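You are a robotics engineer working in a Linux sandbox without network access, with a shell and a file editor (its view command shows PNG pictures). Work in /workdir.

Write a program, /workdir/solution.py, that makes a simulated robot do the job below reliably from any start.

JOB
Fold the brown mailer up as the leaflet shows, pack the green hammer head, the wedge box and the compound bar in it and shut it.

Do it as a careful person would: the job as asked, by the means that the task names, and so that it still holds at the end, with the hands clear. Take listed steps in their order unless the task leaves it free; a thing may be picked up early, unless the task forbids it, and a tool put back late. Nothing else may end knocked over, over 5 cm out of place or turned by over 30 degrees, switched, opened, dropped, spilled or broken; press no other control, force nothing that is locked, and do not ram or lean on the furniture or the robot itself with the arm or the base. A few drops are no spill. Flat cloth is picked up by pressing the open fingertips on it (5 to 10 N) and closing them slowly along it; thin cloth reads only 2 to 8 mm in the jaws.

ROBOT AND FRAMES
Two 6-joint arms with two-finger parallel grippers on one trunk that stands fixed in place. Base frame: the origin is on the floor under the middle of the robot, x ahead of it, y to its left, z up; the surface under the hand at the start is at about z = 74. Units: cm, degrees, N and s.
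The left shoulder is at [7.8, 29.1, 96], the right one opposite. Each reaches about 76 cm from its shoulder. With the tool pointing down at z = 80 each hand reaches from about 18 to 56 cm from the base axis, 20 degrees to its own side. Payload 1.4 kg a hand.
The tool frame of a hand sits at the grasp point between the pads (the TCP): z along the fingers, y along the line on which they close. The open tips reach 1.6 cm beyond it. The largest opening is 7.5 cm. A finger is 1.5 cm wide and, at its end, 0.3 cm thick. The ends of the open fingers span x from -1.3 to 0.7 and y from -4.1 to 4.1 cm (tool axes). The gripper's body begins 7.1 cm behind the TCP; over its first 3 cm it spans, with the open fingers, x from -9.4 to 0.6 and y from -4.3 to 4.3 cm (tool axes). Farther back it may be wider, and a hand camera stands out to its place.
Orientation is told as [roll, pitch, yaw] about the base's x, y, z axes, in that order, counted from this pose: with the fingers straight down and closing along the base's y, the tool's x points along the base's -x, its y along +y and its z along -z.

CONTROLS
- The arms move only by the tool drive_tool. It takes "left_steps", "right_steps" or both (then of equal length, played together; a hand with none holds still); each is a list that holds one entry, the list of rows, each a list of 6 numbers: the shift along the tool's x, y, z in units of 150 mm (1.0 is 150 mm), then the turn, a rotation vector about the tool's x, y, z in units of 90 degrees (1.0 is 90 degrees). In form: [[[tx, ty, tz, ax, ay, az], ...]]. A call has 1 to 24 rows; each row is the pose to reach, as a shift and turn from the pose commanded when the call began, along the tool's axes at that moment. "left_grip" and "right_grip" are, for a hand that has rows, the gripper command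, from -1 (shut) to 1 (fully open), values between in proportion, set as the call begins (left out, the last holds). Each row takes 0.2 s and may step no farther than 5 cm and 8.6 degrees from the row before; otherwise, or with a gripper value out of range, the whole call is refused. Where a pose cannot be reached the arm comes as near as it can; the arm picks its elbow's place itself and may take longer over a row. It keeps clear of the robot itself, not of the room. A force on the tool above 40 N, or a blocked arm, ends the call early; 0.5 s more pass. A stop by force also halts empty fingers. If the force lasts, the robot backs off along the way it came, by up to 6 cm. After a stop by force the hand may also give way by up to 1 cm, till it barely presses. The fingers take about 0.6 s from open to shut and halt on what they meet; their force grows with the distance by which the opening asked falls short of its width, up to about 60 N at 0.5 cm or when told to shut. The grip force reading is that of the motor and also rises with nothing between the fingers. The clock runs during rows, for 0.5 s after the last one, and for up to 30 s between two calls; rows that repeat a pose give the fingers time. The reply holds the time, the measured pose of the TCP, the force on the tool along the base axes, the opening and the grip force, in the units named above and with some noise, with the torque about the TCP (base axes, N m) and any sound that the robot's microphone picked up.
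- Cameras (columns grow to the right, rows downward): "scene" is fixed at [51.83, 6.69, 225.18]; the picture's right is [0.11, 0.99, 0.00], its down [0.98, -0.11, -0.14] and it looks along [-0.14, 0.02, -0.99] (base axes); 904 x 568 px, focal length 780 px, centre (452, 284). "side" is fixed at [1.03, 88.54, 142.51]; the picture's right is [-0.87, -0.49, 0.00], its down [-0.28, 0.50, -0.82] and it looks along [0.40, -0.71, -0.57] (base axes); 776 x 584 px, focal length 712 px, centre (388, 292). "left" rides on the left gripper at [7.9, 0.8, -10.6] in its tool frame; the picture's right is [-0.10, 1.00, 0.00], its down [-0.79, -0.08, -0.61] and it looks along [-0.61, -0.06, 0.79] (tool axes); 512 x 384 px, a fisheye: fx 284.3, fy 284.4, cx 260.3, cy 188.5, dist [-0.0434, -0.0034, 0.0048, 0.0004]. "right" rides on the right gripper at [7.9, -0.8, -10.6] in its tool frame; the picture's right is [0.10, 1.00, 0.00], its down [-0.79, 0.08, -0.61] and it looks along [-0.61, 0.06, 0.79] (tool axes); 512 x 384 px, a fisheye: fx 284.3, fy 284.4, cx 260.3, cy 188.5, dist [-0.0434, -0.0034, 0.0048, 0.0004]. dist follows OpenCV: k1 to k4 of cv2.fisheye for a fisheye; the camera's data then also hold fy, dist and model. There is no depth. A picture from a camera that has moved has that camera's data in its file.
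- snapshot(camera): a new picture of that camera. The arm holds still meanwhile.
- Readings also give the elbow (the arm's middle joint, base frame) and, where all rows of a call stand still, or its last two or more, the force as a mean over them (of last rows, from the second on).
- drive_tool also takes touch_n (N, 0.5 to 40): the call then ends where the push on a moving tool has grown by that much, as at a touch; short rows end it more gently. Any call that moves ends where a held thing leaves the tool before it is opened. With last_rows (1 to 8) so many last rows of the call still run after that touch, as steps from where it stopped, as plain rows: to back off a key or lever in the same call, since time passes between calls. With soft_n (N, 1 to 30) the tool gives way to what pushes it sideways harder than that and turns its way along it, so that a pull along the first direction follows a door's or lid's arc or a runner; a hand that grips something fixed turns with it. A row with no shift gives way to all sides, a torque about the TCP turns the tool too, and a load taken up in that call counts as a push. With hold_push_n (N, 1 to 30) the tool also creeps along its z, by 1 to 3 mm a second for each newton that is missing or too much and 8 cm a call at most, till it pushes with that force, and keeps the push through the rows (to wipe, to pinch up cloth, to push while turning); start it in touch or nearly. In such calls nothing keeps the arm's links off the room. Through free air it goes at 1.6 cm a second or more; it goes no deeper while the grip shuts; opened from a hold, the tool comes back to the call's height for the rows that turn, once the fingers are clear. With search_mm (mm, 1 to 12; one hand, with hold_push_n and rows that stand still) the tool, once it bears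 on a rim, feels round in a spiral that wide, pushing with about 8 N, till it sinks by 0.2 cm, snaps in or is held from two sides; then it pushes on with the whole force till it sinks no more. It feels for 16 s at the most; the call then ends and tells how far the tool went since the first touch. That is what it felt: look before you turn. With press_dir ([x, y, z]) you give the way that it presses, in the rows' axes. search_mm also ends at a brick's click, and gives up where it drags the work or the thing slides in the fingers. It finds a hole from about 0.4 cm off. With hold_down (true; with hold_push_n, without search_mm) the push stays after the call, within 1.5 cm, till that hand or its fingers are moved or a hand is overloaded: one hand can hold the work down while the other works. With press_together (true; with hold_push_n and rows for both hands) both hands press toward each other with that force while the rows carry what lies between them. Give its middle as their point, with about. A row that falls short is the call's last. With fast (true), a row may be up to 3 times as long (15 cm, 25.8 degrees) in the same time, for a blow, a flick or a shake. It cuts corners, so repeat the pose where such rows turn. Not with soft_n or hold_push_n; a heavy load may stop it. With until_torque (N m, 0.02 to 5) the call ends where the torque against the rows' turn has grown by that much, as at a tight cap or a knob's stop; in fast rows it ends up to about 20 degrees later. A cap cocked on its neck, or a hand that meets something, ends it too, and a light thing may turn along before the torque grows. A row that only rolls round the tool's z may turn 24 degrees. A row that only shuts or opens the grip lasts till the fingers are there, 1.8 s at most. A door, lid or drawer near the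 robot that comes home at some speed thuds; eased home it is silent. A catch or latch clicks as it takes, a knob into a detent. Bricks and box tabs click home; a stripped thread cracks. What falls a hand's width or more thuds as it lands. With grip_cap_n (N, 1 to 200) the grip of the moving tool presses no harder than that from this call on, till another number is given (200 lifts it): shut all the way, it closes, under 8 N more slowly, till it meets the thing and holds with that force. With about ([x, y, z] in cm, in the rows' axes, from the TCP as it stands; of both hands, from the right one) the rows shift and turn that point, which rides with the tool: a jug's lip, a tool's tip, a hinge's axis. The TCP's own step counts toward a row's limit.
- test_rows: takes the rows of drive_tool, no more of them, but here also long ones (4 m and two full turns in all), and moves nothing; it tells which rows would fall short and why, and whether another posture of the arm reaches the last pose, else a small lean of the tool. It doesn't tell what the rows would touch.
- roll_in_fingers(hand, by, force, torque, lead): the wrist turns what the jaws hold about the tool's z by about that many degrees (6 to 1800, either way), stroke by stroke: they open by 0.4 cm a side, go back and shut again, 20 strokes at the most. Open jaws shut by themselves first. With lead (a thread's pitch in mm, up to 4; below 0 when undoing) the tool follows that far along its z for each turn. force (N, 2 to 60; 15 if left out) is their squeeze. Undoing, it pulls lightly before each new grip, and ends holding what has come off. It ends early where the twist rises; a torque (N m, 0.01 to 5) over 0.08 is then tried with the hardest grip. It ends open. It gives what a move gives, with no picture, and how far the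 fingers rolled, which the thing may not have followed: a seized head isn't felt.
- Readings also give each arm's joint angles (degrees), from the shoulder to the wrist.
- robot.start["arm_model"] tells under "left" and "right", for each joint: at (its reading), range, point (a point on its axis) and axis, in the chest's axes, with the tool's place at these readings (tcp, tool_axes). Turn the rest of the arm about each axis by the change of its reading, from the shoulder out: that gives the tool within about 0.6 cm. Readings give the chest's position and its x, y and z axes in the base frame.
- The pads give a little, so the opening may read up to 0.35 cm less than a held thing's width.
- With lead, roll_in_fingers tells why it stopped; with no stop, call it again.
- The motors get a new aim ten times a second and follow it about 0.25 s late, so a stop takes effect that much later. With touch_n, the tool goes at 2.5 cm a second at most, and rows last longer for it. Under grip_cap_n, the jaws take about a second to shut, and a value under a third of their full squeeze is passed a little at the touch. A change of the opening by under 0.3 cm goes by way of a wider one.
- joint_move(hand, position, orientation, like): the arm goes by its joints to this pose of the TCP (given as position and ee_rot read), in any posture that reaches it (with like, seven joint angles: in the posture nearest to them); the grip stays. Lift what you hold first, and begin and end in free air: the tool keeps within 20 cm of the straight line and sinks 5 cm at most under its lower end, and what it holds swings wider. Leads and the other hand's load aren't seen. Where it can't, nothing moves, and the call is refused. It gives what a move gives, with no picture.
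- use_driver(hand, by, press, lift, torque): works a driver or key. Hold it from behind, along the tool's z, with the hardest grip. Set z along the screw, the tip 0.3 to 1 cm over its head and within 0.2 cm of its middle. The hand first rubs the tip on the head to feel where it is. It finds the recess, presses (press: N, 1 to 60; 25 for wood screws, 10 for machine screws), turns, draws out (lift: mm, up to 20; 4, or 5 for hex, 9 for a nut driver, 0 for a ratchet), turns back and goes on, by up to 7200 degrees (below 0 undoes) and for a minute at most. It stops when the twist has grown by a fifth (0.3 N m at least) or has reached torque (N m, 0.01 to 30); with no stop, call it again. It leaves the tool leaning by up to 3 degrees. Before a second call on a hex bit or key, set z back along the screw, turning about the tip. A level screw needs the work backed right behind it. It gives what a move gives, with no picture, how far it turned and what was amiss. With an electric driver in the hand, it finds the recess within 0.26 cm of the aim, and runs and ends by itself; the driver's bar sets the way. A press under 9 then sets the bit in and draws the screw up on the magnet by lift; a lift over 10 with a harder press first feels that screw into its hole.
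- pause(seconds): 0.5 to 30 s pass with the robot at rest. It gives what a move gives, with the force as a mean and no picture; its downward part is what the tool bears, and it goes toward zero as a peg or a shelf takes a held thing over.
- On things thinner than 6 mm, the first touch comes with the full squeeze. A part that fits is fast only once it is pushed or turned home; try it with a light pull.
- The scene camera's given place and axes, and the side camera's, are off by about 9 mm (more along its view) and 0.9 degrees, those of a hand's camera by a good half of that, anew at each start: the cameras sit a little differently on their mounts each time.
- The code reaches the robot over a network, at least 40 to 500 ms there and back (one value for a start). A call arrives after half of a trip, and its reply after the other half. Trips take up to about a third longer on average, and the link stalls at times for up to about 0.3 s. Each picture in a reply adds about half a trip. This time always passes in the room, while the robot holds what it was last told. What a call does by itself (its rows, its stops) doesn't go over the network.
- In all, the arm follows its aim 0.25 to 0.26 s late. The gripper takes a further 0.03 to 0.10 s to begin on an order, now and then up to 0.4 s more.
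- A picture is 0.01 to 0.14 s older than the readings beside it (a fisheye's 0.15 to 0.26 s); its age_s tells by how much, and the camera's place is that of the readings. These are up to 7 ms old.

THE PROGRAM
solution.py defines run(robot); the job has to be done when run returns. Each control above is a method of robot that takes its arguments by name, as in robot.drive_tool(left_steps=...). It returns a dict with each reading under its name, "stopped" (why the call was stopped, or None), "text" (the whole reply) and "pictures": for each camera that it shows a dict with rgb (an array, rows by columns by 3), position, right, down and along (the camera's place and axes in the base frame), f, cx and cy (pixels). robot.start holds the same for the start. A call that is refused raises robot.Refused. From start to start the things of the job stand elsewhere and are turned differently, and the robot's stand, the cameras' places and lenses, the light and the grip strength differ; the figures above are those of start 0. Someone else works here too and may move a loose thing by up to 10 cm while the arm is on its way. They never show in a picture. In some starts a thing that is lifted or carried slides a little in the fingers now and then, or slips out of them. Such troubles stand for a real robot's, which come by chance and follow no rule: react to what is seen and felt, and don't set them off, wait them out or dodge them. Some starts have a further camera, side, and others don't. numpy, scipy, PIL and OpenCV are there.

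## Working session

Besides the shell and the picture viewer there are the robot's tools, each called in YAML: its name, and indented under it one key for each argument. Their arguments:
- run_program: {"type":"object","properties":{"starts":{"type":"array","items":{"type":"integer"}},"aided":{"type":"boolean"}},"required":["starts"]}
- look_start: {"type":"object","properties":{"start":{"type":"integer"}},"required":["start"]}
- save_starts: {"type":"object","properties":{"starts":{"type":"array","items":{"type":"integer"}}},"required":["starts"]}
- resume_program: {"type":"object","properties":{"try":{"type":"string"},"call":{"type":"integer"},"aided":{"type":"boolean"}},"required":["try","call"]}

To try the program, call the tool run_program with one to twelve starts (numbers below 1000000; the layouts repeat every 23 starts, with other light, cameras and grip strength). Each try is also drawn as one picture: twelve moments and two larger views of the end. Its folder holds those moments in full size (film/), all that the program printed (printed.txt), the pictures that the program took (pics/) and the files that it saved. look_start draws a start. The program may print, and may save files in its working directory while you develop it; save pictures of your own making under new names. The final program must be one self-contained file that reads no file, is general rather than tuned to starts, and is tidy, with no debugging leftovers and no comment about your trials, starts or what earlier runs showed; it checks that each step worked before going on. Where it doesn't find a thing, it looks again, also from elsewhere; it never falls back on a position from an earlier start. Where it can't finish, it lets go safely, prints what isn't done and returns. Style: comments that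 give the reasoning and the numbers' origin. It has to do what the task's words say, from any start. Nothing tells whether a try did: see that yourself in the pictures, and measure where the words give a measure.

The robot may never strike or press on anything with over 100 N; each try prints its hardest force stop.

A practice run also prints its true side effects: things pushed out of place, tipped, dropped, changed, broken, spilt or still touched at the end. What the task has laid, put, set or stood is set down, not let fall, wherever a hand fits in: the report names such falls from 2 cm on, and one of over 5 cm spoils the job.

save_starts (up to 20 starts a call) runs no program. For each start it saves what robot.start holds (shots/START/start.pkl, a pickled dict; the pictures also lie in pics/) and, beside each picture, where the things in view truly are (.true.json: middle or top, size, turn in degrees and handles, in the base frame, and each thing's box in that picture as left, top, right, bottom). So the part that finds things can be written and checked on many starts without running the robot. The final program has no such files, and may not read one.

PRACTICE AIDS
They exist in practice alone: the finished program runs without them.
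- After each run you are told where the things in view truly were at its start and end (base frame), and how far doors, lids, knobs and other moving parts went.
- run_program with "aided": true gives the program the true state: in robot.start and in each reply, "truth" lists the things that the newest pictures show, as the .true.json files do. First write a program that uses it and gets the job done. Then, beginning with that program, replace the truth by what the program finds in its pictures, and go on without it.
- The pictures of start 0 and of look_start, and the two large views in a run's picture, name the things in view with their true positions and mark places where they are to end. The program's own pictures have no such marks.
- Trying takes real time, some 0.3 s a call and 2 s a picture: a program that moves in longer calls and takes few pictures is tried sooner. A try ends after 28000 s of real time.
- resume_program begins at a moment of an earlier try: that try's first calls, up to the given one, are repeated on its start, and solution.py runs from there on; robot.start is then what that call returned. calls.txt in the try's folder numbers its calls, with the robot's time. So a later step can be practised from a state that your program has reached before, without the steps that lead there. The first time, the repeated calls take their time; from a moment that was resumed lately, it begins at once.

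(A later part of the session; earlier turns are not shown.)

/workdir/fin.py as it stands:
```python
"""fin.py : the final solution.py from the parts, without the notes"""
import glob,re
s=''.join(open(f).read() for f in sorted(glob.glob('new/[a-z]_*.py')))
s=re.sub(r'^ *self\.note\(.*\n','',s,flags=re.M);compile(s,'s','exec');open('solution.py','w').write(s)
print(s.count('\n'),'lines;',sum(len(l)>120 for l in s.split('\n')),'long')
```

```bash
cd /workdir && python3 fin.py && cmp solution.py cand.py; wc -l solution.py; ls runs | tail -12; cat new/h_fold.py
```

```text
2107 lines; 0 long
2107 solution.py
091_start33033
093_start27027
093_start31031
093_start500
093_start503
093_start506
093_start509
094_start501
094_start504
094_start506
094_start507
094_start511


# ---- Folding ---------------------------------------------------------------------------------------------------------

# A pose beside the box, from which a hand goes round behind the lid.
BESIDE = (22, 0, 14), grip(45)


def locked(side, rim=82, liner=98):
    """The angles of a side that is rolled in. With the tabs home the rim stays a little short of square."""
    return {side + " wall": 90, side + " rim": rim, side + " liner": liner, side + " front ear": 90,
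            side + " back ear": 90}


class Hands(Arranger):
    """Moves in the box's frame, and the hold on the front wall.

    For either hand, u points from the middle of the floor to that hand's side, so one description serves both ends
    of the box. The loose box slides at under 2 N, so one hand holds it while the other folds. `held` is the box's
    pose relative to the holding hand, and `sprung` the angle to which the front wall returns when let go."""

    held = None
    sprung = 75

    def frame(self, h):
        return turn(UP, self.box["yaw"]) * [-SIGN[h], 1, 1]

    def way(self, h, place, axes, force=ZERO, step=2.5, finger=0):
        """A waypoint from the box's frame. With `finger`, place and force are those of a single fingertip that lies
        so many cm from the jaws' middle."""
        B = self.frame(h)
        arm, force = B @ axes[:, 1] * finger, B @ force
        return Way(self.centre + B @ place - arm, B @ axes * [1, -SIGN[h], 1], np.r_[force, np.cross(arm, force)], step)

    def go(self, h, *ways, **options):
        self.move({h: [self.way(h, *w) for w in ways]}, **options)

    def fly(self, h, *way):
        self.jump(h, self.way(h, *way))

    def lag(self, h):
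        """By how much the fingertips fall short of their aim, in the box's frame."""
        return self.frame(h).T @ (self.aim[h].place - self.tip(h)[0])

    def insist(self, h, most, within=0.2, tries=3):
        """Work off the lag by adding the felt load, up to `most` N, to the command."""
        for _ in range(tries):
            if norm(self.lag(h)) < within:
                break
            force = self.load(h)
            force *= min(1, most / norm(force))
            self.move({h: [self.aim[h]._replace(wrench=np.r_[force, self.aim[h].wrench[3:]])]})
        return norm(self.lag(h))

    def trace(self, h, *ways, most=5, extra=ZERO, **options):
        """Follow waypoints one by one, carrying the unforeseen part of the load (up to `most` N) over to the next,
        so that the soft arm stays on the path. Returns that extra force."""
        for way in ways:
            way = self.way(h, *way)
            self.move({h: [way._replace(wrench=way.wrench + np.r_[extra, ZERO])]}, **options)
            self.follow()
            extra = 0.3 * extra + 0.7 * (self.load(h) - way.wrench[:3])
            extra *= min(1, most / norm(extra))
        return extra

    def hold(self, h, u, v, axes, force=18, height=0.3):
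        """Pin the card to the bench with shut fingertips; 18 N resist the 6 N or so that raising a wall takes."""
        p = vec(u, v, height)
        self.go(h, (p + 1.5 * UP, axes), (p + 0.8 * UP, axes), width=0)
        p = p + self.lag(h) * [1, 1, 0]
        self.go(h, (p, axes, ZERO, 0.4), (p, axes, -2 * UP), (p, axes, -force * UP))

    def lift(self, h, by=8):
        p, R = self.aim[h][:2]
        self.move({h: [Way(p, R), Way(p + by * UP, R)]})

    def pinch(self, h, angle, force=0, moment=0, r=2.5):
        """The waypoint for jaws across the front wall, r cm up it, while it stands at `angle`. They press down with
        `force` and bend the wall inward with `moment`. The wrist leans outward to leave room for the other hand."""
        place = np.interp(r, [2.5, 12], [5, 7]), -6.15 - r * cos(angle), 0.14 + r * sin(angle)
        way = self.way(h, place, grip(28, min(90 - angle, 22), 0), -force * UP)
        return way._replace(wrench=way.wrench + np.r_[ZERO, self.frame("right") @ (-moment * U)])

    def take_front(self, h):
        """Pinch the front wall with this hand. One layer of card reads about 0.2 cm."""
        if self.pincher == h:
            return
        if self.pincher:
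            self.let_go()
            self.see()
        angle = self.box["front"]
        self.expect({"front": 86})
        self.jump(h, self.pinch(h, 82, r=12))
        self.move({h: [self.pinch(h, angle, r=8.5)]}, width=7, rest=1, grip_cap_n=200)
        self.move({h: [self.pinch(h, angle)]})
        self.go(h, width=0, rest=1)
        self.move({h: [self.pinch(h, 86, 2, 6)]})
        require(0.08 < self.opening(h) < 0.7, "the fingers missed the front wall")
        self.pincher, self.sprung = h, max(angle, 74)

    def let_go(self, angle=87):
        """Release the front wall, if it is held, and slide the jaws off it upward."""
        if h := self.pincher:
            self.follow()
            self.pincher = self.held = None
            self.expect({"front": self.sprung})
            self.move({h: [self.pinch(h, angle)]})
            self.move({h: [self.pinch(h, angle)] * 2 + [self.pinch(h, 87, r=12)]}, width=4.5)

    def bring(self, h, *pose):
        """Slide the box by its front wall to a station and end with hand h holding it. A box that is turned far from
        that hand is carried by the other, whose wrist reaches it better."""
        goal = self.station(*pose)
        if not self.lies_at(goal, 1.8, 3):
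            skew = wrap(self.box["yaw"] + 90)
            carrier = h if SIGN[h] * skew < 10 else OTHER[h]
            self.take_front(carrier)
            self.box.update(zip(POSE, goal))
            self.held = None
            self.move({carrier: [self.pinch(carrier, 85)]})
            self.insist(carrier, 4, 0.7, 2)
        self.take_front(h)

    def anchor(self, h, *pose):
        """Hold the box down at a station with 13 N and look where it has come to lie."""
        self.bring(h, *pose)
        self.move({h: [self.pinch(h, 87, 13, 6)]})
        self.see()
        p, R = self.tip(h)
        self.held = turn(UP, -self.box["yaw"]) @ (self.centre - p), self.box["yaw"] - heading(R[:, 1])

    def follow(self):
        """Let the belief go along with the holding hand, which gives way when the other one pushes."""
        if self.held:
            (offset, twist), (p, R) = self.held, self.tip(self.pincher)
            yaw = wrap(heading(R[:, 1]) + twist)
            self.box.update(zip(POSE, [*(p + turn(UP, yaw) @ offset)[:2], yaw]))


class Walls(Hands):
    """Erects the tray: front wall, back wall, ears and sides.

    A crease yields at about 38 N cm along the box and 21 N cm across it; the forces below are these moments over the
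    finger's lever. It also springs back: bent to 90 degrees it rests at 45, bent to 140 at about 75, and it takes
    170 to rest at 90. So each crease is bent as far beyond square as there is room for."""

    def nip(self, h):
        """Lift the flat front wall's edge, under which no finger fits. One finger pins the floor just inside the
        crease; the other closes against the wall's cut edge and swings up about the first by 35 degrees. Two such
        bites leave the edge about 2 cm up."""

        def at(angle, force=0, share=1.05, z=0, step=2.5, shove=0):
            R = turn(U, 2.2 - angle) @ grip(camera=0)
            inner = np.sign(R[1, 1]) * width
            place = vec(4, -5.75, CARD + z) + shift - R[:, 1] * inner * (1 - share)
            return place, R, vec(0, shove, -force), step, inner * (share - 0.5)

        width, shift, lifted = 7.5, ZERO, 0
        self.fly(h, *at(0, z=6))
        for squeeze in (20, 20, 26, 16):
            self.go(h, at(0, z=1.5), at(0, z=0.8), width=width, grip_cap_n=200)
            shift = self.lag(h) * [1, 1, 0]
            self.go(h, at(0, step=0.4), at(0, 18, 0.77))
            self.go(h, *[at(0, 18, share) for share in (0.8, 0.82, 0.85, 0.9)], width=5.2, grip_cap_n=squeeze)
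            width = self.opening(h)
            self.go(h, *[at(angle, 18, shove=angle / 10) for angle in (4, 12, 20, 28, 35)])
            # The wall is 6.7 cm high: jaws that have closed much further have slipped off its edge.
            lifted += self.opening(h) > 5.7
            self.note("nip", width, h)
            width = 7.5
            self.go(h, at(35, 18), at(21, 12, 1), at(8, 6, 1), at(8), at(4, z=1.5), width=width, grip_cap_n=200)
            if lifted == 2:
                break
        self.lift(h, 4)

    def raise_front(self):
        """Hook one finger under the lifted edge and push the front wall upright while the left hand pins the floor."""

        def at(angle, force, push, bite=2):
            """The finger reaches `bite` cm past the edge and pushes `push` degrees above the level."""
            edge = vec(4, -6.15 - 6.7 * cos(angle), 6.7 * sin(angle))
            return edge + bite * vec(0, sin(lean), -cos(lean)), R, force * vec(0, cos(push), sin(push)), 1, 3

        h, holder = "right", grip(35, 0, 0)
        if self.box["front"] < 14:
            self.lay_out(self.front_station())
            self.expect({"front": 16})
            self.nip(h)
            self.see()
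        # This is close to the trunk: lean toward it only as far as leaves 1.6 cm.
        for lean in (22, 18, 14, 10):
            R = grip(28, lean, 0)
            way = self.way(h, (4, -14, 0.6), R, finger=3)
            if trunk_gap(arm_balls(h, joints_for(h, *self.between(h, way, way, 0)), 6)) > 1.6:
                break
        self.note("lean", lean)
        self.expect({"front": 52})
        self.fly(h, (4, -14, 6), R, ZERO, 2.5, 3)
        self.fly("left", (4, 1.5, 6), holder)
        self.hold("left", 4, 1.5, holder)
        self.go(h, ((4, -14, 1.5), R, ZERO, 2, 3), ((4, -14, 0.6), R, ZERO, 0.5, 3), width=6)
        self.insist(h, 2, 0.25, 2)
        self.go(h, ((4, -11.9, 0.5), R, self.aim[h].wrench[2] * UP + 2 * V, 0.7, 3))
        self.note("down", h)
        brace = self.aim["left"]._replace(wrench=self.aim["left"].wrench + np.r_[self.frame(h) @ (-4 * V), ZERO])
        self.move({h: [self.way(h, *at(*x)) for x in ((22, 5, 30), (30, 6, 35), (40, 6, 33))], "left": [brace]})
        self.note("hooked", h)
        self.trace(h, at(52, 6, 27), at(66, 6.5, 18), at(80, 7, 10), at(92, 7.5, -3), most=3.5)
        self.note("up", h)
        self.go(h, at(80, 4, 10), at(60, 1, 20), at(35, 0, 0, 1))
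        self.lift("left", 9)
        self.park("left")
        self.lift(h, 5)
        self.park(h)

    def front_station(self):
        """Where the blank is to lie: both hands reach the front wall, and that (13 cm from the middle) is on the
        bench."""
        return self.station(max(40, self.edge + 15), -4, -86, 2)

    def crease_front(self):
        """Bend the front wall inward till the roots of its ears meet the floor, at about 140 degrees."""
        h = "left"
        self.bring(h, 36, -3, -84)
        self.move({h: [self.pinch(h, angle, 6, 38) for angle in stages(90, 143, 7)]})
        self.note("over", h)
        self.move({h: [self.pinch(h, 110, 3, 15), self.pinch(h, 85)]})
        self.let_go()
        self.park(h)

    def tilt(self, h, angle):
        """Lift the box by its front wall, so that it tips about the end of the strip on the holding hand's side."""
        way, B = self.pinch(h, 85), self.frame(h)
        R, pivot = B @ turn(V, angle) @ B.T, self.centre + B @ (24.5 * U)
        self.move({h: [way, Way(pivot + R @ (way.place - pivot), R @ way.axes)]})

    def behind(self, angle, r=20.2, share=1, out=0):
        """Shut fingertips under or behind the back wall and lid, r cm from the crease, pushing with `share` of what
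        bends it. The wrist's leans keep the gripper's body off the lid and its joints in range. Past 133 degrees the
        push grows, as the ears begin to bear on the floor."""
        R = grip(*blend(angle, {10: (58, 0, -90, 5), 50: (58, 0, -90, -5), 90: (58, 0, -85, -18),
                                112: (38, -25, -45, -8), 130: (15, -22, -28, 0), 155: (10, -8, -25, 0)}))
        along, normal = vec(0, cos(angle), sin(angle)), vec(0, -sin(angle), cos(angle))
        gap = np.interp(angle, [0, 15, 90, 150], [-0.4, 1.2, 0.5, 0.2])
        place = vec(np.interp(angle, [20, 80, 120], [6.5, 5.5, 4]) + out, 6.15, 0.14) + r * along - gap * normal
        return place, R, share * np.interp(angle, [133, 160], [38, 66]) / r * normal, 1.8

    def raise_back(self):
        """Tip the blank, slip the right fingers under the lid, pin the floor and swing lid and back wall up as one.
        The box is turned by 20 degrees so that the right hand gets behind it."""
        at, steep = self.behind, grip(12, 12, 0)
        place, R = at(0)[:2]
        self.bring("left", 37, -3, -110)
        self.see()
        self.fly("right", place + (8, 0, 8), R)
        self.tilt("left", 7)
        self.go("right", (place + (6, 0, 1.2), R), (place + (5, 0, 0), R, ZERO, 0.6), width=0)
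        self.note("before", "right")
        self.go("right", (place + self.lag("right")[2] * UP, R, ZERO, 1))
        self.note("under", "right")
        self.let_go()
        self.expect({"back": 3})
        self.see("right")
        self.expect({"back": 30})
        self.fly("left", (1, -0.5, 12), steep)
        self.go("left", width=0, rest=1)
        self.hold("left", 1, 0.5, steep)
        self.go("right", at(8, share=0.5), *[at(angle) for angle in stages(8, 82, 10)])
        self.note("up", "right")
        self.go("right", at(70, share=0.6), at(58, share=0.3), at(42, share=0), at(42, share=0, out=12))
        self.lift("left", 9)
        self.park(*SIGN)

    def crease_back(self):
        """Push the lid over, slide down onto the back wall and bend that as far as it goes. The left hand pins the
        side strip, out of the lid's way."""
        at, flat, angle = self.behind, grip(34, 5, -150), self.box["back"]
        if not self.lies_at((37, -4, -111), 4.5, 8):
            self.bring("left", 37, -3, -110)
            self.let_go()
            self.see()
        self.expect({"back": 79})
        self.fly("left", (16, -0.5, 10), flat)
        self.hold("left", 15, -0.5, flat, 20)
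        holding = self.aim["left"]
        self.fly("right", *at(angle - 6, share=0, out=12))
        self.go("right", at(angle - 6, share=0), at(max(angle, 70), share=0.6), at(85), at(100), at(112, 17),
                at(120, 13), width=0)
        self.move({"left": [holding._replace(wrench=holding.wrench + np.r_[self.frame("left") @ (4 * V), ZERO])]})
        self.trace("right", at(122, 10), at(118, 8, 0.8), at(114, 6.5, 0.7), at(112, 5.3, 0.6), at(112, 5.3, 0.6))
        self.trace("right", *[at(a, 5.3) for a in stages(112, 158, 10)], at(158, 5.3))
        self.note("over", "right")
        easing = (145, 5.3, 0.6), (128, 5.3, 0.5), (112, 5.3, 0.3), (100, 5.5, 0.1), (80, 6, 0), (80, 6, 0, 14)
< truncated lines 309-546 >
...         return
            # A side that stands square and gives no further under 26 N is home, even if its clicks went unheard.
            self.press_rim(h)
            self.park(h)
        self.sprung = 86
        self.fast.update(locked(h))


class Lid(Walls):
    """Folds the wings and the tuck flap and shuts the lid."""

    def on_lid(self, lid, u, s, out=0):
        """The point s cm up the lid and `out` cm outside it, with the lid `lid` degrees from upright."""
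        return vec(u, 6.15, 6.85) + turn(U, lid) @ (0, out, s)

    def lean(self):
        """The lid's angle from upright. A lean of the back wall counts 1.55 times, (6.7 + 12) / 12, at the lid's
        end."""
        return self.box["lid"] + 1.55 * (self.box["back"] - 90)

    def swing_wing(self, h, to=105):
        """Pinch a wing and turn it forward about its crease as far as the wrist goes; it springs back to about 55."""

        def at(angle, moment=0, out=0):
            R = grip(42, 0, 0, angle)
            way = self.way(h, self.on_lid(0, 9.2, 7.6) + turn(UP, -angle) @ (3.4 * U) - out * R[:, 2], R)
            return way._replace(wrench=np.r_[ZERO, SIGN[h] * moment * UP])

        self.jump(h, at(0, out=7))
        self.move({h: [at(0, out=6), at(0)]}, width=7.5, grip_cap_n=200)
        self.go(h, width=0, rest=2)
        self.move({h: [at(a, 22) for a in stages(0, to, 8)]})
        self.note("swung", h)
        self.move({h: [at(to - 20, 12), at(58)]})
        self.move({h: [at(58)] * 2 + [at(58, out=7)]}, width=5)
        self.note("let", h)

    def squeeze_wing(self, h):
        """Fold a wing flat onto the lid, so that it rests square and will pass inside the side wall. With one finger
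        behind the lid, the other pushes the wing round; then the jaws close on both."""
        R = grip(66, 0, 0, 8)
        rest = self.box["lid"] + 2 * (self.box["back"] - 90)

        def at(angle, width=6.8, share=1):
            force, lean = blend(angle, {50: (0, 0), 75: (2, 1), 100: (4.5, -1), 130: (4.5, -3)})
            along, normal = vec(cos(angle), -sin(angle), 0), vec(-sin(angle), -cos(angle), 0)
            push = force * share * vec(normal[0], min(normal[1], 0), 0)
            return self.on_lid(rest + lean, 9.2,
                               6.8) + 4.4 * along - 0.3 * normal + width / 2 * turn(UP, -8) @ V, R, push, 1.5

        self.fly(h, at(50)[0] + (6, 0, 1), R)
        self.go(h, at(50), at(70), width=6.8, grip_cap_n=200)
        self.trace(h, at(85), at(100), most=3)
        self.note("w100", h)
        self.trace(h, at(113, 6), at(125, 6), width=6, most=3)
        self.trace(h, at(130, 4), width=4, most=3)
        self.note("w125", h)
        self.go(h, (self.on_lid(rest - 2, 6.4, 6.8, -0.6), R, -2 * U, 1), width=1, rest=3)
        self.note("w165", h)
        place = at(100, 6.5)[0]
        self.go(h, at(130, 5, 0), (place, R), (place + (8, 0, 2), R), width=6.5)
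        self.note("winged", h)

    def fold_wing(self, h):
        self.anchor(OTHER[h], 38, 0, -90)
        if self.lean() < -4:
            self.prop(h)
            self.unprop(h)
        if self.box[h + " wing"] < 35:
            self.expect({h + " wing": 55})
            self.swing_wing(h)
            self.see()
            require(self.box[h + " wing"] > 35, "the wing slipped out of the fingers")
        self.expect({h + " wing": 91})
        self.squeeze_wing(h)
        self.park(h)

    def bend_flap(self, h, to=70):
        """Pinch the tuck flap and bend it, so that it rests at about 38 degrees and can be pushed from above."""

        def at(angle, moment=0, out=0):
            R = grip(55, angle, 0)
            way = self.way(h, self.on_lid(-3 - angle / 14, 4, 12) + turn(U, angle) @ (3 * UP) - out * R[:, 2], R)
            return way._replace(wrench=np.r_[self.frame(h) @ (moment / 10 * V), self.frame("right") @ (moment * U)])

        self.anchor(OTHER[h], 38, 0, -90)
        self.expect({"flap": 38})
        self.jump(h, at(0, out=9))
        self.move({h: [at(0, out=8), at(0)]}, width=7.5)
        self.go(h, width=0, rest=2)
        self.move({h: [at(a, 32) for a in stages(0, to, 8)]})
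        self.note("flap", h)
        self.move({h: [at(to - 20, 16), at(to / 2)]})
        self.move({h: [at(to / 2)] * 2 + [at(to / 2, out=9)]}, width=5)
        self.park(h)
        self.let_go()
        self.park(*SIGN)

    def backstop(self, force=0, out=0):
        """Shut fingertips behind the back wall, which keep the box from sliding away while it is shut."""
        return vec(3 + 4 * out, 7 + min(out, 1.5), 5 + out), grip(58, 0, -90, -4), -force * V

    def straddled(self, h):
        """The angles of lid and flap, reckoned from the two fingertips that lie on them."""
        (p, R), B = self.tip(h), self.frame(h)
        tips = [B.T @ (p + s * self.opening(h) / 2 * R[:, 1] - self.centre) - self.on_lid(0, 0, 0) for s in (1, -1)]
        front, back = sorted(tips, key=lambda tip: tip[1])
        lid = wrap(heading(back[1:]) - 90)
        flap = turn(U, -lid) @ front - 12 * UP
        return lid, wrap(heading(flap[1:]) - 90)

    def tuck(self, h):
        """Bring the lid down to 66 degrees with one finger on it and the other on the flap. The flap has to be bent
        by 101 degrees to pass inside the front wall, and meets the wings at 115."""

        def at(lid, flap, width=7.2):
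            """The front finger on the flap, with the force that balances the springs of both creases (0.52 and 1.05
            N cm per degree, up to their yield). `excess` is the moment about the lid's crease that a push square to
            the flap has too much."""
            lid = max(lid, min(open_lid, 52))
            r = np.interp(flap, [70, 105], [4.8, 4.2])
            R, moment = turn(U, lid + flap), np.clip(0.52 * (flap - open_flap), 0, 21.5)
            excess = moment * (r + 12 * cos(flap)) / r - np.clip(1.05 * (lid - open_lid), 0, 42)
            # The hand turns with the lid; pads that had to slide on the card would hold it back.
            lean = max(np.interp(lid + flap, [60, 115], [0, -20]), lid - 42)
            if flap < 100:
                force = R @ vec(0, -moment / r, -excess / (12 * sin(flap)))
            else:
                force = -moment / r * R @ V + excess / 8 * turn(U, lid) @ V
            axes = grip(np.interp(lid + flap, [50, 130], [50, 25]), lean, 0)
            return self.on_lid(lid, 0, 12) + R @ (0, 0.45, r), axes, force, 1.2, -width / 2 * np.sign(axes[1, 1])

        open_lid, open_flap = self.lean(), self.box["flap"]
        self.expect({"lid": 37, "flap": 62})
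        place, *rest = at(open_lid, open_flap)
        self.fly(h, place + (2, -1, 3.5 + 3 * (open_lid > 20)), *rest)
        self.go(h, width=7.2, rest=2)
        bent = [open_flap + share * (92 - open_flap) for share in (0, 0.07, 0.22, 0.44, 0.72, 1)]
        self.go(h, at(open_lid, bent[0]), at(open_lid / 2 + 8, bent[1]), at(15, bent[2]))
        extra = self.trace(h, at(21, bent[3]), at(22, bent[4]), at(22, bent[5]), at(22, 97), most=4)
        self.note("s1", self.frame(h).T @ extra, h)
        extra = self.trace(h, at(23, 102, 6), width=6, most=4, extra=extra)
        self.note("s1", self.frame(h).T @ extra, h)
        for push, lids in ((1, (30, 38)), (2.5, (44, 51, 56, 62, 66))):
            self.go(OTHER[h], self.backstop(push))
            for lid in lids:
                extra = self.trace(h, at(lid, 106, 6), most=6, extra=extra)
                felt, flap = self.straddled(h)
                # The flap lies about 5 degrees beyond what is felt, by the fingertip's thickness.
                extra = extra + self.frame(h) @ (0.1 * (104 - flap) * V)
                self.note("s2", lid, felt, flap, self.frame(h).T @ extra, h)
                require(lid < 51 or felt > 32 and flap < 116, "a wing does not go in")
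                require(lid != 51 or flap > 96, "the flap does not bend far enough")

    def shut(self):
        """Tuck the flap in, unless it is in already, and press the lid home with about 10 N."""

        def press(lid, lean, force, width=7.5, out=0.3):
            axes = grip(22, lean, 0)
            return self.on_lid(lid, 0, 6.6, out), axes, -force * UP, 0.5, width / 2 * np.sign(axes[1, 1])

        h, lid = "right", self.lean()
        self.fly("left", *BESIDE)
        self.go("left", self.backstop(out=4), self.backstop(out=1), width=0)
        if lid > 58 and self.box["flap"] > 80:
            place, *rest = press(lid, 0, 0)
            self.fly(h, place + 7 * UP, *rest)
            self.go("left", self.backstop())
            self.go(h, (place + UP, rest[0], ZERO, 2, rest[-1]), (place, *rest), width=7.5)
        else:
            self.tuck(h)
            for force in (8, 10, 12):
                self.move({h: [self.way(h, *press(72, 6, force, 6))], "left": [self.way("left", *self.backstop())]})
                if self.straddled(h)[0] > 64:
                    break
        self.note("s4", h)
        self.expect({"back": 91, "lid": 91, "flap": 88})
        self.go(h, press(77, -4, 9), press(83, -12, 10), press(90, -12, 11), width=7.5, rest=2)
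        self.note("s5", h)
        self.lift(h, 5)
        self.go("left", self.backstop(out=4))


class Folder(Lid):
    """The job from beginning to end. `goal` is the step in hand."""

    goal = "find the mailer and the three things"

    def pack(self, name):
        """Carry a thing to the box, lift it over the side wall (7 cm high), set it down in its place and look at it."""
        self.set_aside(name)
        grasp, R = self.pick(name, [25]), grip(0, 25)
        h = grasp.hand
        u = -SIGN[h] * THINGS[name].slot
        spot = self.centre + self.frame(h) @ (21, -1.5, 0)
        beside = Grasp(h, spot, wrap(self.box["yaw"] + 90 - bearing(h, spot)), 25, 0)
        self.move({h: [clasp(Grasp(h, *(a + (b - a) * t for a, b in zip(grasp[1:], beside[1:]))), 3.3)
                       for t in np.linspace(0, 1, 7)]})
        self.go(h, ((17, -1.5, 9), R), ((u, -1.5, 9), R), ((u, 0, 7.5), R), ((u, 0.2, 2.5), R))
        self.note("over", h)
        self.put(h, name, self.way(h, (u, 0.2, 0.6), R))
        self.go(h, ((u, -4, 12), R), ((u, -4.5, 16), grip(0, 12)))
        span = np.arange(-13, 13, 0.25)
        score, x, y, yaw = search_thing(self.shoot(h), THINGS[name], self.box["x"] + span, self.box["y"] + span,
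                                        self.free)
        self.note("inside", name, score, x, y, yaw)
        self.go(h, ((22, -4.5, 16), R))
        require(score > 0.3, f"the {name} is not seen in the mailer")
        self.things[name] = vec(x, y, TABLE), yaw

    def packed(self, name):
        """Whether a thing was last seen between the walls."""
        return (abs((self.things[name][0] - self.centre) @ self.frame("right")) < (9.5, 6, 1)).all()

    def retreat(self):
        """Set down what is carried, take the pressure off, open the jaws and draw both hands clear."""
        self.expect({"front": self.sprung} if self.pincher else {})
        self.pincher = self.held = None
        for h in SIGN:
            if self.jaws[h] == 0 and self.opening(h) > 1.5:
                p, R = self.tip(h)
                with suppress(Trouble):
                    self.move({h: [Way(vec(*p[:2], TABLE + 0.7), R, step=1)]})
            p, R = self.tip(h)
            for away in (6 * UP - 8 * R[:, 2], -5 * R[:, 2], 4 * UP)[:3 * (p[2] < 93)]:
                with suppress(Trouble):
                    self.move({h: [Way(p, R)]})
                    self.move({h: [Way(p, R), Way(p, R), Way(p + away, R)]}, width=7 * (self.opening(h) > 0.08),
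                              grip_cap_n=200)
                    break
        self.park(*SIGN)

    def achieve(self, goal, done, action, *arguments):
        """Do an action until a look shows that it is `done`, five times at most."""
        self.goal = goal
        for tries in range(5):
            if done(tries):
                return
            try:
                action(*arguments)
            except Trouble as trouble:
                print(f"Trouble with the step '{goal}': {trouble}.")
                self.retreat()
                for name in THINGS.keys() & arguments:
                    self.seek(name)
            if "front" in self.fast:
                self.find_blank()
            else:
                self.see()
        require(done(5), "five tries did not do it")

    def bend(self, least, panels, action, *arguments):
        """Work creases until they rest above `least` degrees; each further try settles for a degree less."""
        self.achieve("fold the " + " and the ".join(panels),
                     lambda tries: min(self.box[name] for name in panels) > least - tries, action, *arguments)

    def prepare(self):
        """Calibrate, clear the work place and lay the blank there with its front wall toward the robot."""
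        self.calibrate(LEANS)
        self.survey()
        for name in THINGS:
            self.achieve(f"clear the {name} away", lambda tries: self.aside(*self.things[name]), self.set_aside, name)
        self.achieve("slide the mailer to where both hands reach it", lambda tries: self.lies_at(self.front_station()),
                     self.lay_out, tuple(self.front_station()))
        # A second round of views ties the calibration to the place where the folding is done.
        self.calibrate(LEANS[1::2])

    def erect(self):
        """The leaflet's first steps. The limits lie some 10 to 20 degrees under where a good fold comes to rest."""
        self.bend(30, ["front"], self.raise_front)
        self.bend(62, ["front"], self.crease_front)
        self.bend(18, ["back"], self.raise_back)
        self.bend(65, ["back"], self.crease_back)
        for h in SIGN:
            self.bend(62, [h + " back ear", h + " front ear"], self.fold_ears, h)
        self.achieve("lock the first side", lambda tries: len(self.loose_sides()) < 2, self.lock_side)
        self.achieve("lock the second side", lambda tries: not self.loose_sides(), self.lock_side)
        self.let_go()
        self.see()

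    def close(self):
        """The leaflet's last steps: wings, flap and lid. A wing under 87 degrees would land on the rim."""
        if self.box["lid"] < 22:
            for h in SIGN:
                self.bend(88.5, [h + " wing"], self.fold_wing, h)
            self.bend(29, ["flap"], self.bend_flap, "right")
        if self.pincher:
            self.let_go()
            self.see()
        self.goal = "shut the lid"
        self.shut()

    def is_shut(self):
        """Whether the lid lies level to 4 degrees with the hands off it; only a flap that is tucked in holds it so."""
        return self.box["back"] + self.box["lid"] > 176 and self.box["flap"] > 75

    def job(self):
        self.prepare()
        self.erect()
        for name in THINGS:
            self.achieve(f"pack the {name}", lambda tries: self.packed(name), self.pack, name)
        self.achieve("shut the lid", lambda tries: self.is_shut(), self.close)
```

```bash
cd /workdir && sed -n 305,550p new/h_fold.py
```

```text
            leans = {-40: (38, -4, -90), 0: (42, -12, -90), 35: (42, -3, -115), 70: (30, 16, -148),
                     130: (26, 26, -163)} if end > 0 else {-10: (25, 18, -150), 55: (33, 18, -148), 125: (35, 4, -157)}
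            z = blend(angle, {-15: 1.3, 50: 1.9, 147: 1.6}) if end > 0 else 2.8
            return vec(10, 6.15 * end, z) + 4.3 * along - 0.55 * normal, grip(*blend(angle, leans)), force * normal, 1.5

        first = at(-50 if end > 0 else -35, 0)
        self.fly(h, first[0] + (9, -2, 6), first[1])
        self.go(h, (first[0] + (6, 0, 2), first[1]), first, at(-35, 0), at(-15, 0), width=0)
        self.trace(h, *[at(a) for a in stages(0, to, 15)], at(to), most=4)
        self.note("ear", h)
        self.go(h, at(to - 22, 1), at(to - 47, 0), ((15, 0, 6), at(55)[1]), ((20, 0, 9), at(55)[1]))
        self.follow()

    def fold_ears(self, h):
        self.anchor(OTHER[h], 40, -SIGN[h] / 2, -90)
        for end, name in ((1, h + " back ear"), (-1, h + " front ear")):
            if self.box[name] < 62:
                self.expect({name: 78})
                self.ear(h, end)
        self.park(h)

    def on_side(self, wall, roll=0, width=6.8, share=1):
        """The waypoint for one fingertip on the outside of the liner, with the outer wall at `wall` degrees and rim
        and liner bent by `roll` together. This one contact raises the wall first and then rolls the strip over.

        The tables go by the liner's direction. The first gives the fingertip's distance from the card and from the
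        liner's crease; the second the wrist's two leans, and the push with its direction."""

        def along(angle):
            return vec(cos(angle), 0, sin(angle))

        total = wall + roll
        top = min(90, max(roll / 2, 1.5 * roll - 60))
        gap, r = blend(total, {0: (0, 3.7), 20: (0.45, 3.7), 90: (0.45, 3.7), 180: (0.2, 3.6), 215: (0.2, 3.8),
                               240: (0.2, 4.9), 270: (0.2, 5.4)})
        place = vec(10.32, -1,
                    0.14) + 6.7 * along(wall) + 0.68 * along(wall + top) + r * along(total) - gap * along(total + 90)
        side, pitch, force, push = blend(total, {0: (58, 8, 2.5, 90), 25: (58, 16, 2.5, 115), 50: (51, 25, 2.5, 140),
                                                 90: (40, 25, 2.5, 180), 105: (37, 25, 5.5, 200),
                                                 145: (28, 25, 6, 238), 180: (20, 25, 6, 255), 225: (8, 25, 7.5, 272),
                                                 250: (0, 25, 6, 270), 270: (0, 25, 0, 270)})
        return place, grip(side) @ turn(V, -pitch), share * force * along(push), 1.3, width / 2

    def raise_side(self, h, wall, roll):
        """Stand a side wall up against the ears and begin to roll its strip over."""
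        at, holder = self.on_side, OTHER[h]
        if wall < 15:
            # The holding hand tips the box, which lifts this strip's end by 3.8 cm; the fingers slip under it.
            R, anchored = at(0)[1], self.aim[holder]
            self.fly(h, (27, -1, 7), R)
            self.tilt(holder, 4.5)
            self.go(h, ((27, -1, 2.2), R), ((26, -1, 1.1), R, ZERO, 0.5), ((22.5, -1, 1.1), R, ZERO, 1), width=0)
            self.note("under", h)
            self.move({holder: [Way(*anchored[:2]), anchored]})
            self.follow()
            self.go(h, *[at(angle, width=0) for angle in stages(0, 45, 9)])
            wall, roll = 50, 0
        else:
            place, R, *rest = at(wall, roll, share=0)
            place = place + 1.5 * vec(sin(wall + roll), 0, -cos(wall + roll))
            self.go(h, width=6.8, rest=1, grip_cap_n=200)
            self.fly(h, place - 9 * R[:, 2], R, *rest)
            self.go(h, (place, R, *rest))
        self.go(h, *[at(angle, roll) for angle in stages(min(wall, 85), 90, 10)], width=6.8)
        self.note("up", h)
        self.trace(h, *[at(90, angle) for angle in stages(roll, 55, 14)])
        self.note("half", h)

    def catch_side(self, h, wall):
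        """Stand up again a side that was rolled over and has sprung open. Its liner now points inward, so the outer
        finger pushes the wall while the inner one comes over the liner."""

        def at(angle, side, force=2, width=7.5):
            place = vec(10.32, -1, 0.14) + turn(V, -angle) @ (np.interp(side, [20, 40], [4.8, 5.5]), 0, -0.3)
            return place, grip(side) @ turn(V, -25), force * turn(V, -angle) @ UP, 1.3, -width / 2

        place, R, *rest = at(wall - 14, 57, 0)
        self.go(h, width=7.5, rest=1, grip_cap_n=200)
        self.fly(h, place - 9 * R[:, 2], R, *rest)
        self.go(h, (place, R, *rest),
                *[at(angle, np.interp(angle, [60, 90], [57, 42])) for angle in stages(wall - 5, 90, 10)])
        self.note("up", h)
        self.straighten(h)
        self.go(h, at(90, 45, 2, 4.8), width=4.8)
        self.trace(h, at(90, 35, 2, 4.8), at(90, 25, 2, 4.8), most=3)
        self.note("caught", h)

    def behind_lid(self, angle, force=0, out=0, step=2.5):
        return vec(7.5 + out, 6.65 + 11 * cos(angle), 11 * sin(angle)), grip(58), -force * V, step

    def prop(self, h):
        """Push the open lid upright from behind, and the back wall with it."""
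        at = self.behind_lid
        self.expect({"back": 89})
        self.fly(h, *BESIDE)
        self.go(h, at(64, out=12), at(62), at(72), at(91, 1, step=0.7), width=0)
        self.note("propped", h)

    def unprop(self, h):
        self.go(h, self.behind_lid(76, step=0.7), self.behind_lid(70, out=12), BESIDE)

    def straighten(self, h, *meanwhile):
        """Square up the front and back walls while hand h keeps its side against their ears.

        Walls that lean out by over 5 degrees tip their ears up, and the rim jams on them. The side's pressure holds
        the ears by friction, so the other hand is free to prop the back wall up and take the front wall again. Hand h
        passes the waypoints `meanwhile` with the prop in place. A locked other side holds the walls by itself."""
        holder = OTHER[h]
        if self.fast.get(holder + " liner"):
            return
        self.sprung = 82
        self.let_go(89)
        self.note("free", h)
        self.prop(holder)
        for way in meanwhile:
            self.go(h, way)
            self.note("meanwhile", h)
        self.unprop(holder)
        self.note("unpropped", h)
        self.see(h)
        self.take_front(holder)
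        self.move({holder: [self.pinch(holder, 89, 10, 10)]})
        self.note("retaken", h)

    def crease_rim(self, h):
        """Press with both fingertips close to the rim. Pushing on the liner's middle bends mostly the second crease,
        but the tabs only reach the floor if the first one is square too."""

        def at(force, lean=10, width=1.4):
            """The outer finger, 1.72 cm inside the first crease."""
            return (8.6, -1, 7.1), grip(lean) @ turn(V, -25), vec(-2.5, 0, -force), 1, -width / 2

        def level(width):
            place, _, *rest = self.on_side(90, 80, width, 0.7)
            return place, at(0, -3)[1], *rest

        for roll, width in ((60, 2.5), (64, 1.4)):
            self.go(h, self.on_side(90, roll, width), width=width)
            self.note("narrow", h)
        self.go(h, at(7, 18))
        self.note("crease 7", h)
        self.expect({h + " rim": 85})
        self.straighten(h, at(14), at(10))
        self.go(h, at(12))
        self.note("crease 14", h)
        # A quarter over the first crease's yield, by the lever that the finger really has; more would bend the second.
        self.go(h, at(26 / np.clip(1.72 + self.lag(h)[0], 1.45, 2.2)))
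        self.note("crease 18", h)
        # The inner finger takes the liner over before the jaws part; an outer one that still bore would drag the wall.
        self.go(h, at(8, 0, 2.8), width=2.8)
        self.note("parted", h)
        self.go(h, level(2.8))
        self.note("back", h)
        self.go(h, level(6), self.on_side(90, 95, 6), width=6)
        self.note("level", h)

    def roll_in(self, h, first):
        """Push the liner down into the box while the outer finger closes in behind the wall."""
        at = self.on_side
        self.trace(h, *[at(90, angle, 4.8) for angle in stages(first, 128, 11)], width=4.8)
        self.note("128", h)
        self.trace(h, at(90, 143, 4), at(90, 150, 4), width=4)
        self.note("down", h)

    def latch(self, h):
        """Pinch wall, ears and liner together (three layers, 0.85 cm) and drag the liner down until both tabs click."""
        at = self.on_side
        self.expect(locked(h))
        self.go(h, at(90, 160, 2.8), at(90, 170, 1.8), at(90, 180, 1), width=0.8, grip_cap_n=200, rest=3)
        self.note("shut", h)
        place, R = self.aim[h][:2]
        for squeeze, force in ((10, 8), (10, 14), (14, 20)):
            if self.clicks < 2 and 0.6 < self.opening(h) < 1.4:
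                self.move({h: [Way(place - 0.2 * UP, R, np.r_[-force * UP, ZERO])]}, width=0, grip_cap_n=squeeze)
                self.note("pressed", force, h)
        self.move({h: [Way(place, R)]})
        self.move({h: [Way(place, R), Way(place, R), Way(place + 9 * UP, R)]}, width=6, grip_cap_n=200)

    def press_rim(self, h):
        """Press on the rim of a side that stands rolled in but has not clicked."""

        def at(height, force=0, step=2.5):
            return (8.4, -0.5, height), grip(64, 0, 0, 8), -force * UP, step

        self.fly(h, *at(12))
        self.go(h, at(8.5), at(7.3, step=0.4), width=0, grip_cap_n=200)
        self.note("on rim", h)
        for force in (8, 14, 20, 26):
            if self.clicks < 2:
                self.go(h, at(7.3, force))
                self.note("rim", force, h)
                require(self.lag(h)[2] < 1.3, "the side gives way under the fingers")
        self.go(h, at(7.3), at(12))

    def loose_sides(self):
        return [h for h in ("right", "left") if not self.fast.get(h + " liner")]

    def roll(self, h):
        return self.box[h + " rim"] + self.box[h + " liner"]

    def stands(self, h):
        """Whether a side stays rolled in by itself; unless its tabs have caught, the wall springs back to 50."""
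        return self.box[h + " wall"] > 80 and self.roll(h) > 160

    def lock_side(self):
        """Lock one side, going on from the state that it is in. A side that still lies flat goes first: once locked
        it holds the walls, which helps one that has sprung open."""
        h = min(self.loose_sides(), key=lambda side: self.box[side + " wall"] > 15)
        self.anchor(OTHER[h], 38, -SIGN[h] / 2, -90)
        wall, roll = self.box[h + " wall"], self.roll(h)
        self.clicks = 0
        if not self.stands(h):
            if roll < 50:
                self.expect(locked(h, 42, 10))
                self.raise_side(h, wall, roll)
                self.straighten(h)
                self.crease_rim(h)
            else:
                self.expect(locked(h, 45, 70))
                self.catch_side(h, max(wall, 20))
            self.roll_in(h, 95 if roll < 50 else 110)
            self.latch(h)
            self.park(h)
        if self.clicks < 2:
            self.see()
            if not self.stands(h):
                return
            # A side that stands square and gives no further under 26 N is home, even if its clicks went unheard.
            self.press_rim(h)
            self.park(h)
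        self.sprung = 86
        self.fast.update(locked(h))


class Lid(Walls):
    """Folds the wings and the tuck flap and shuts the lid."""

    def on_lid(self, lid, u, s, out=0):
        """The point s cm up the lid and `out` cm outside it, with the lid `lid` degrees from upright."""
        return vec(u, 6.15, 6.85) + turn(U, lid) @ (0, out, s)

    def lean(self):
        """The lid's angle from upright. A lean of the back wall counts 1.55 times, (6.7 + 12) / 12, at the lid's
        end."""
        return self.box["lid"] + 1.55 * (self.box["back"] - 90)
```

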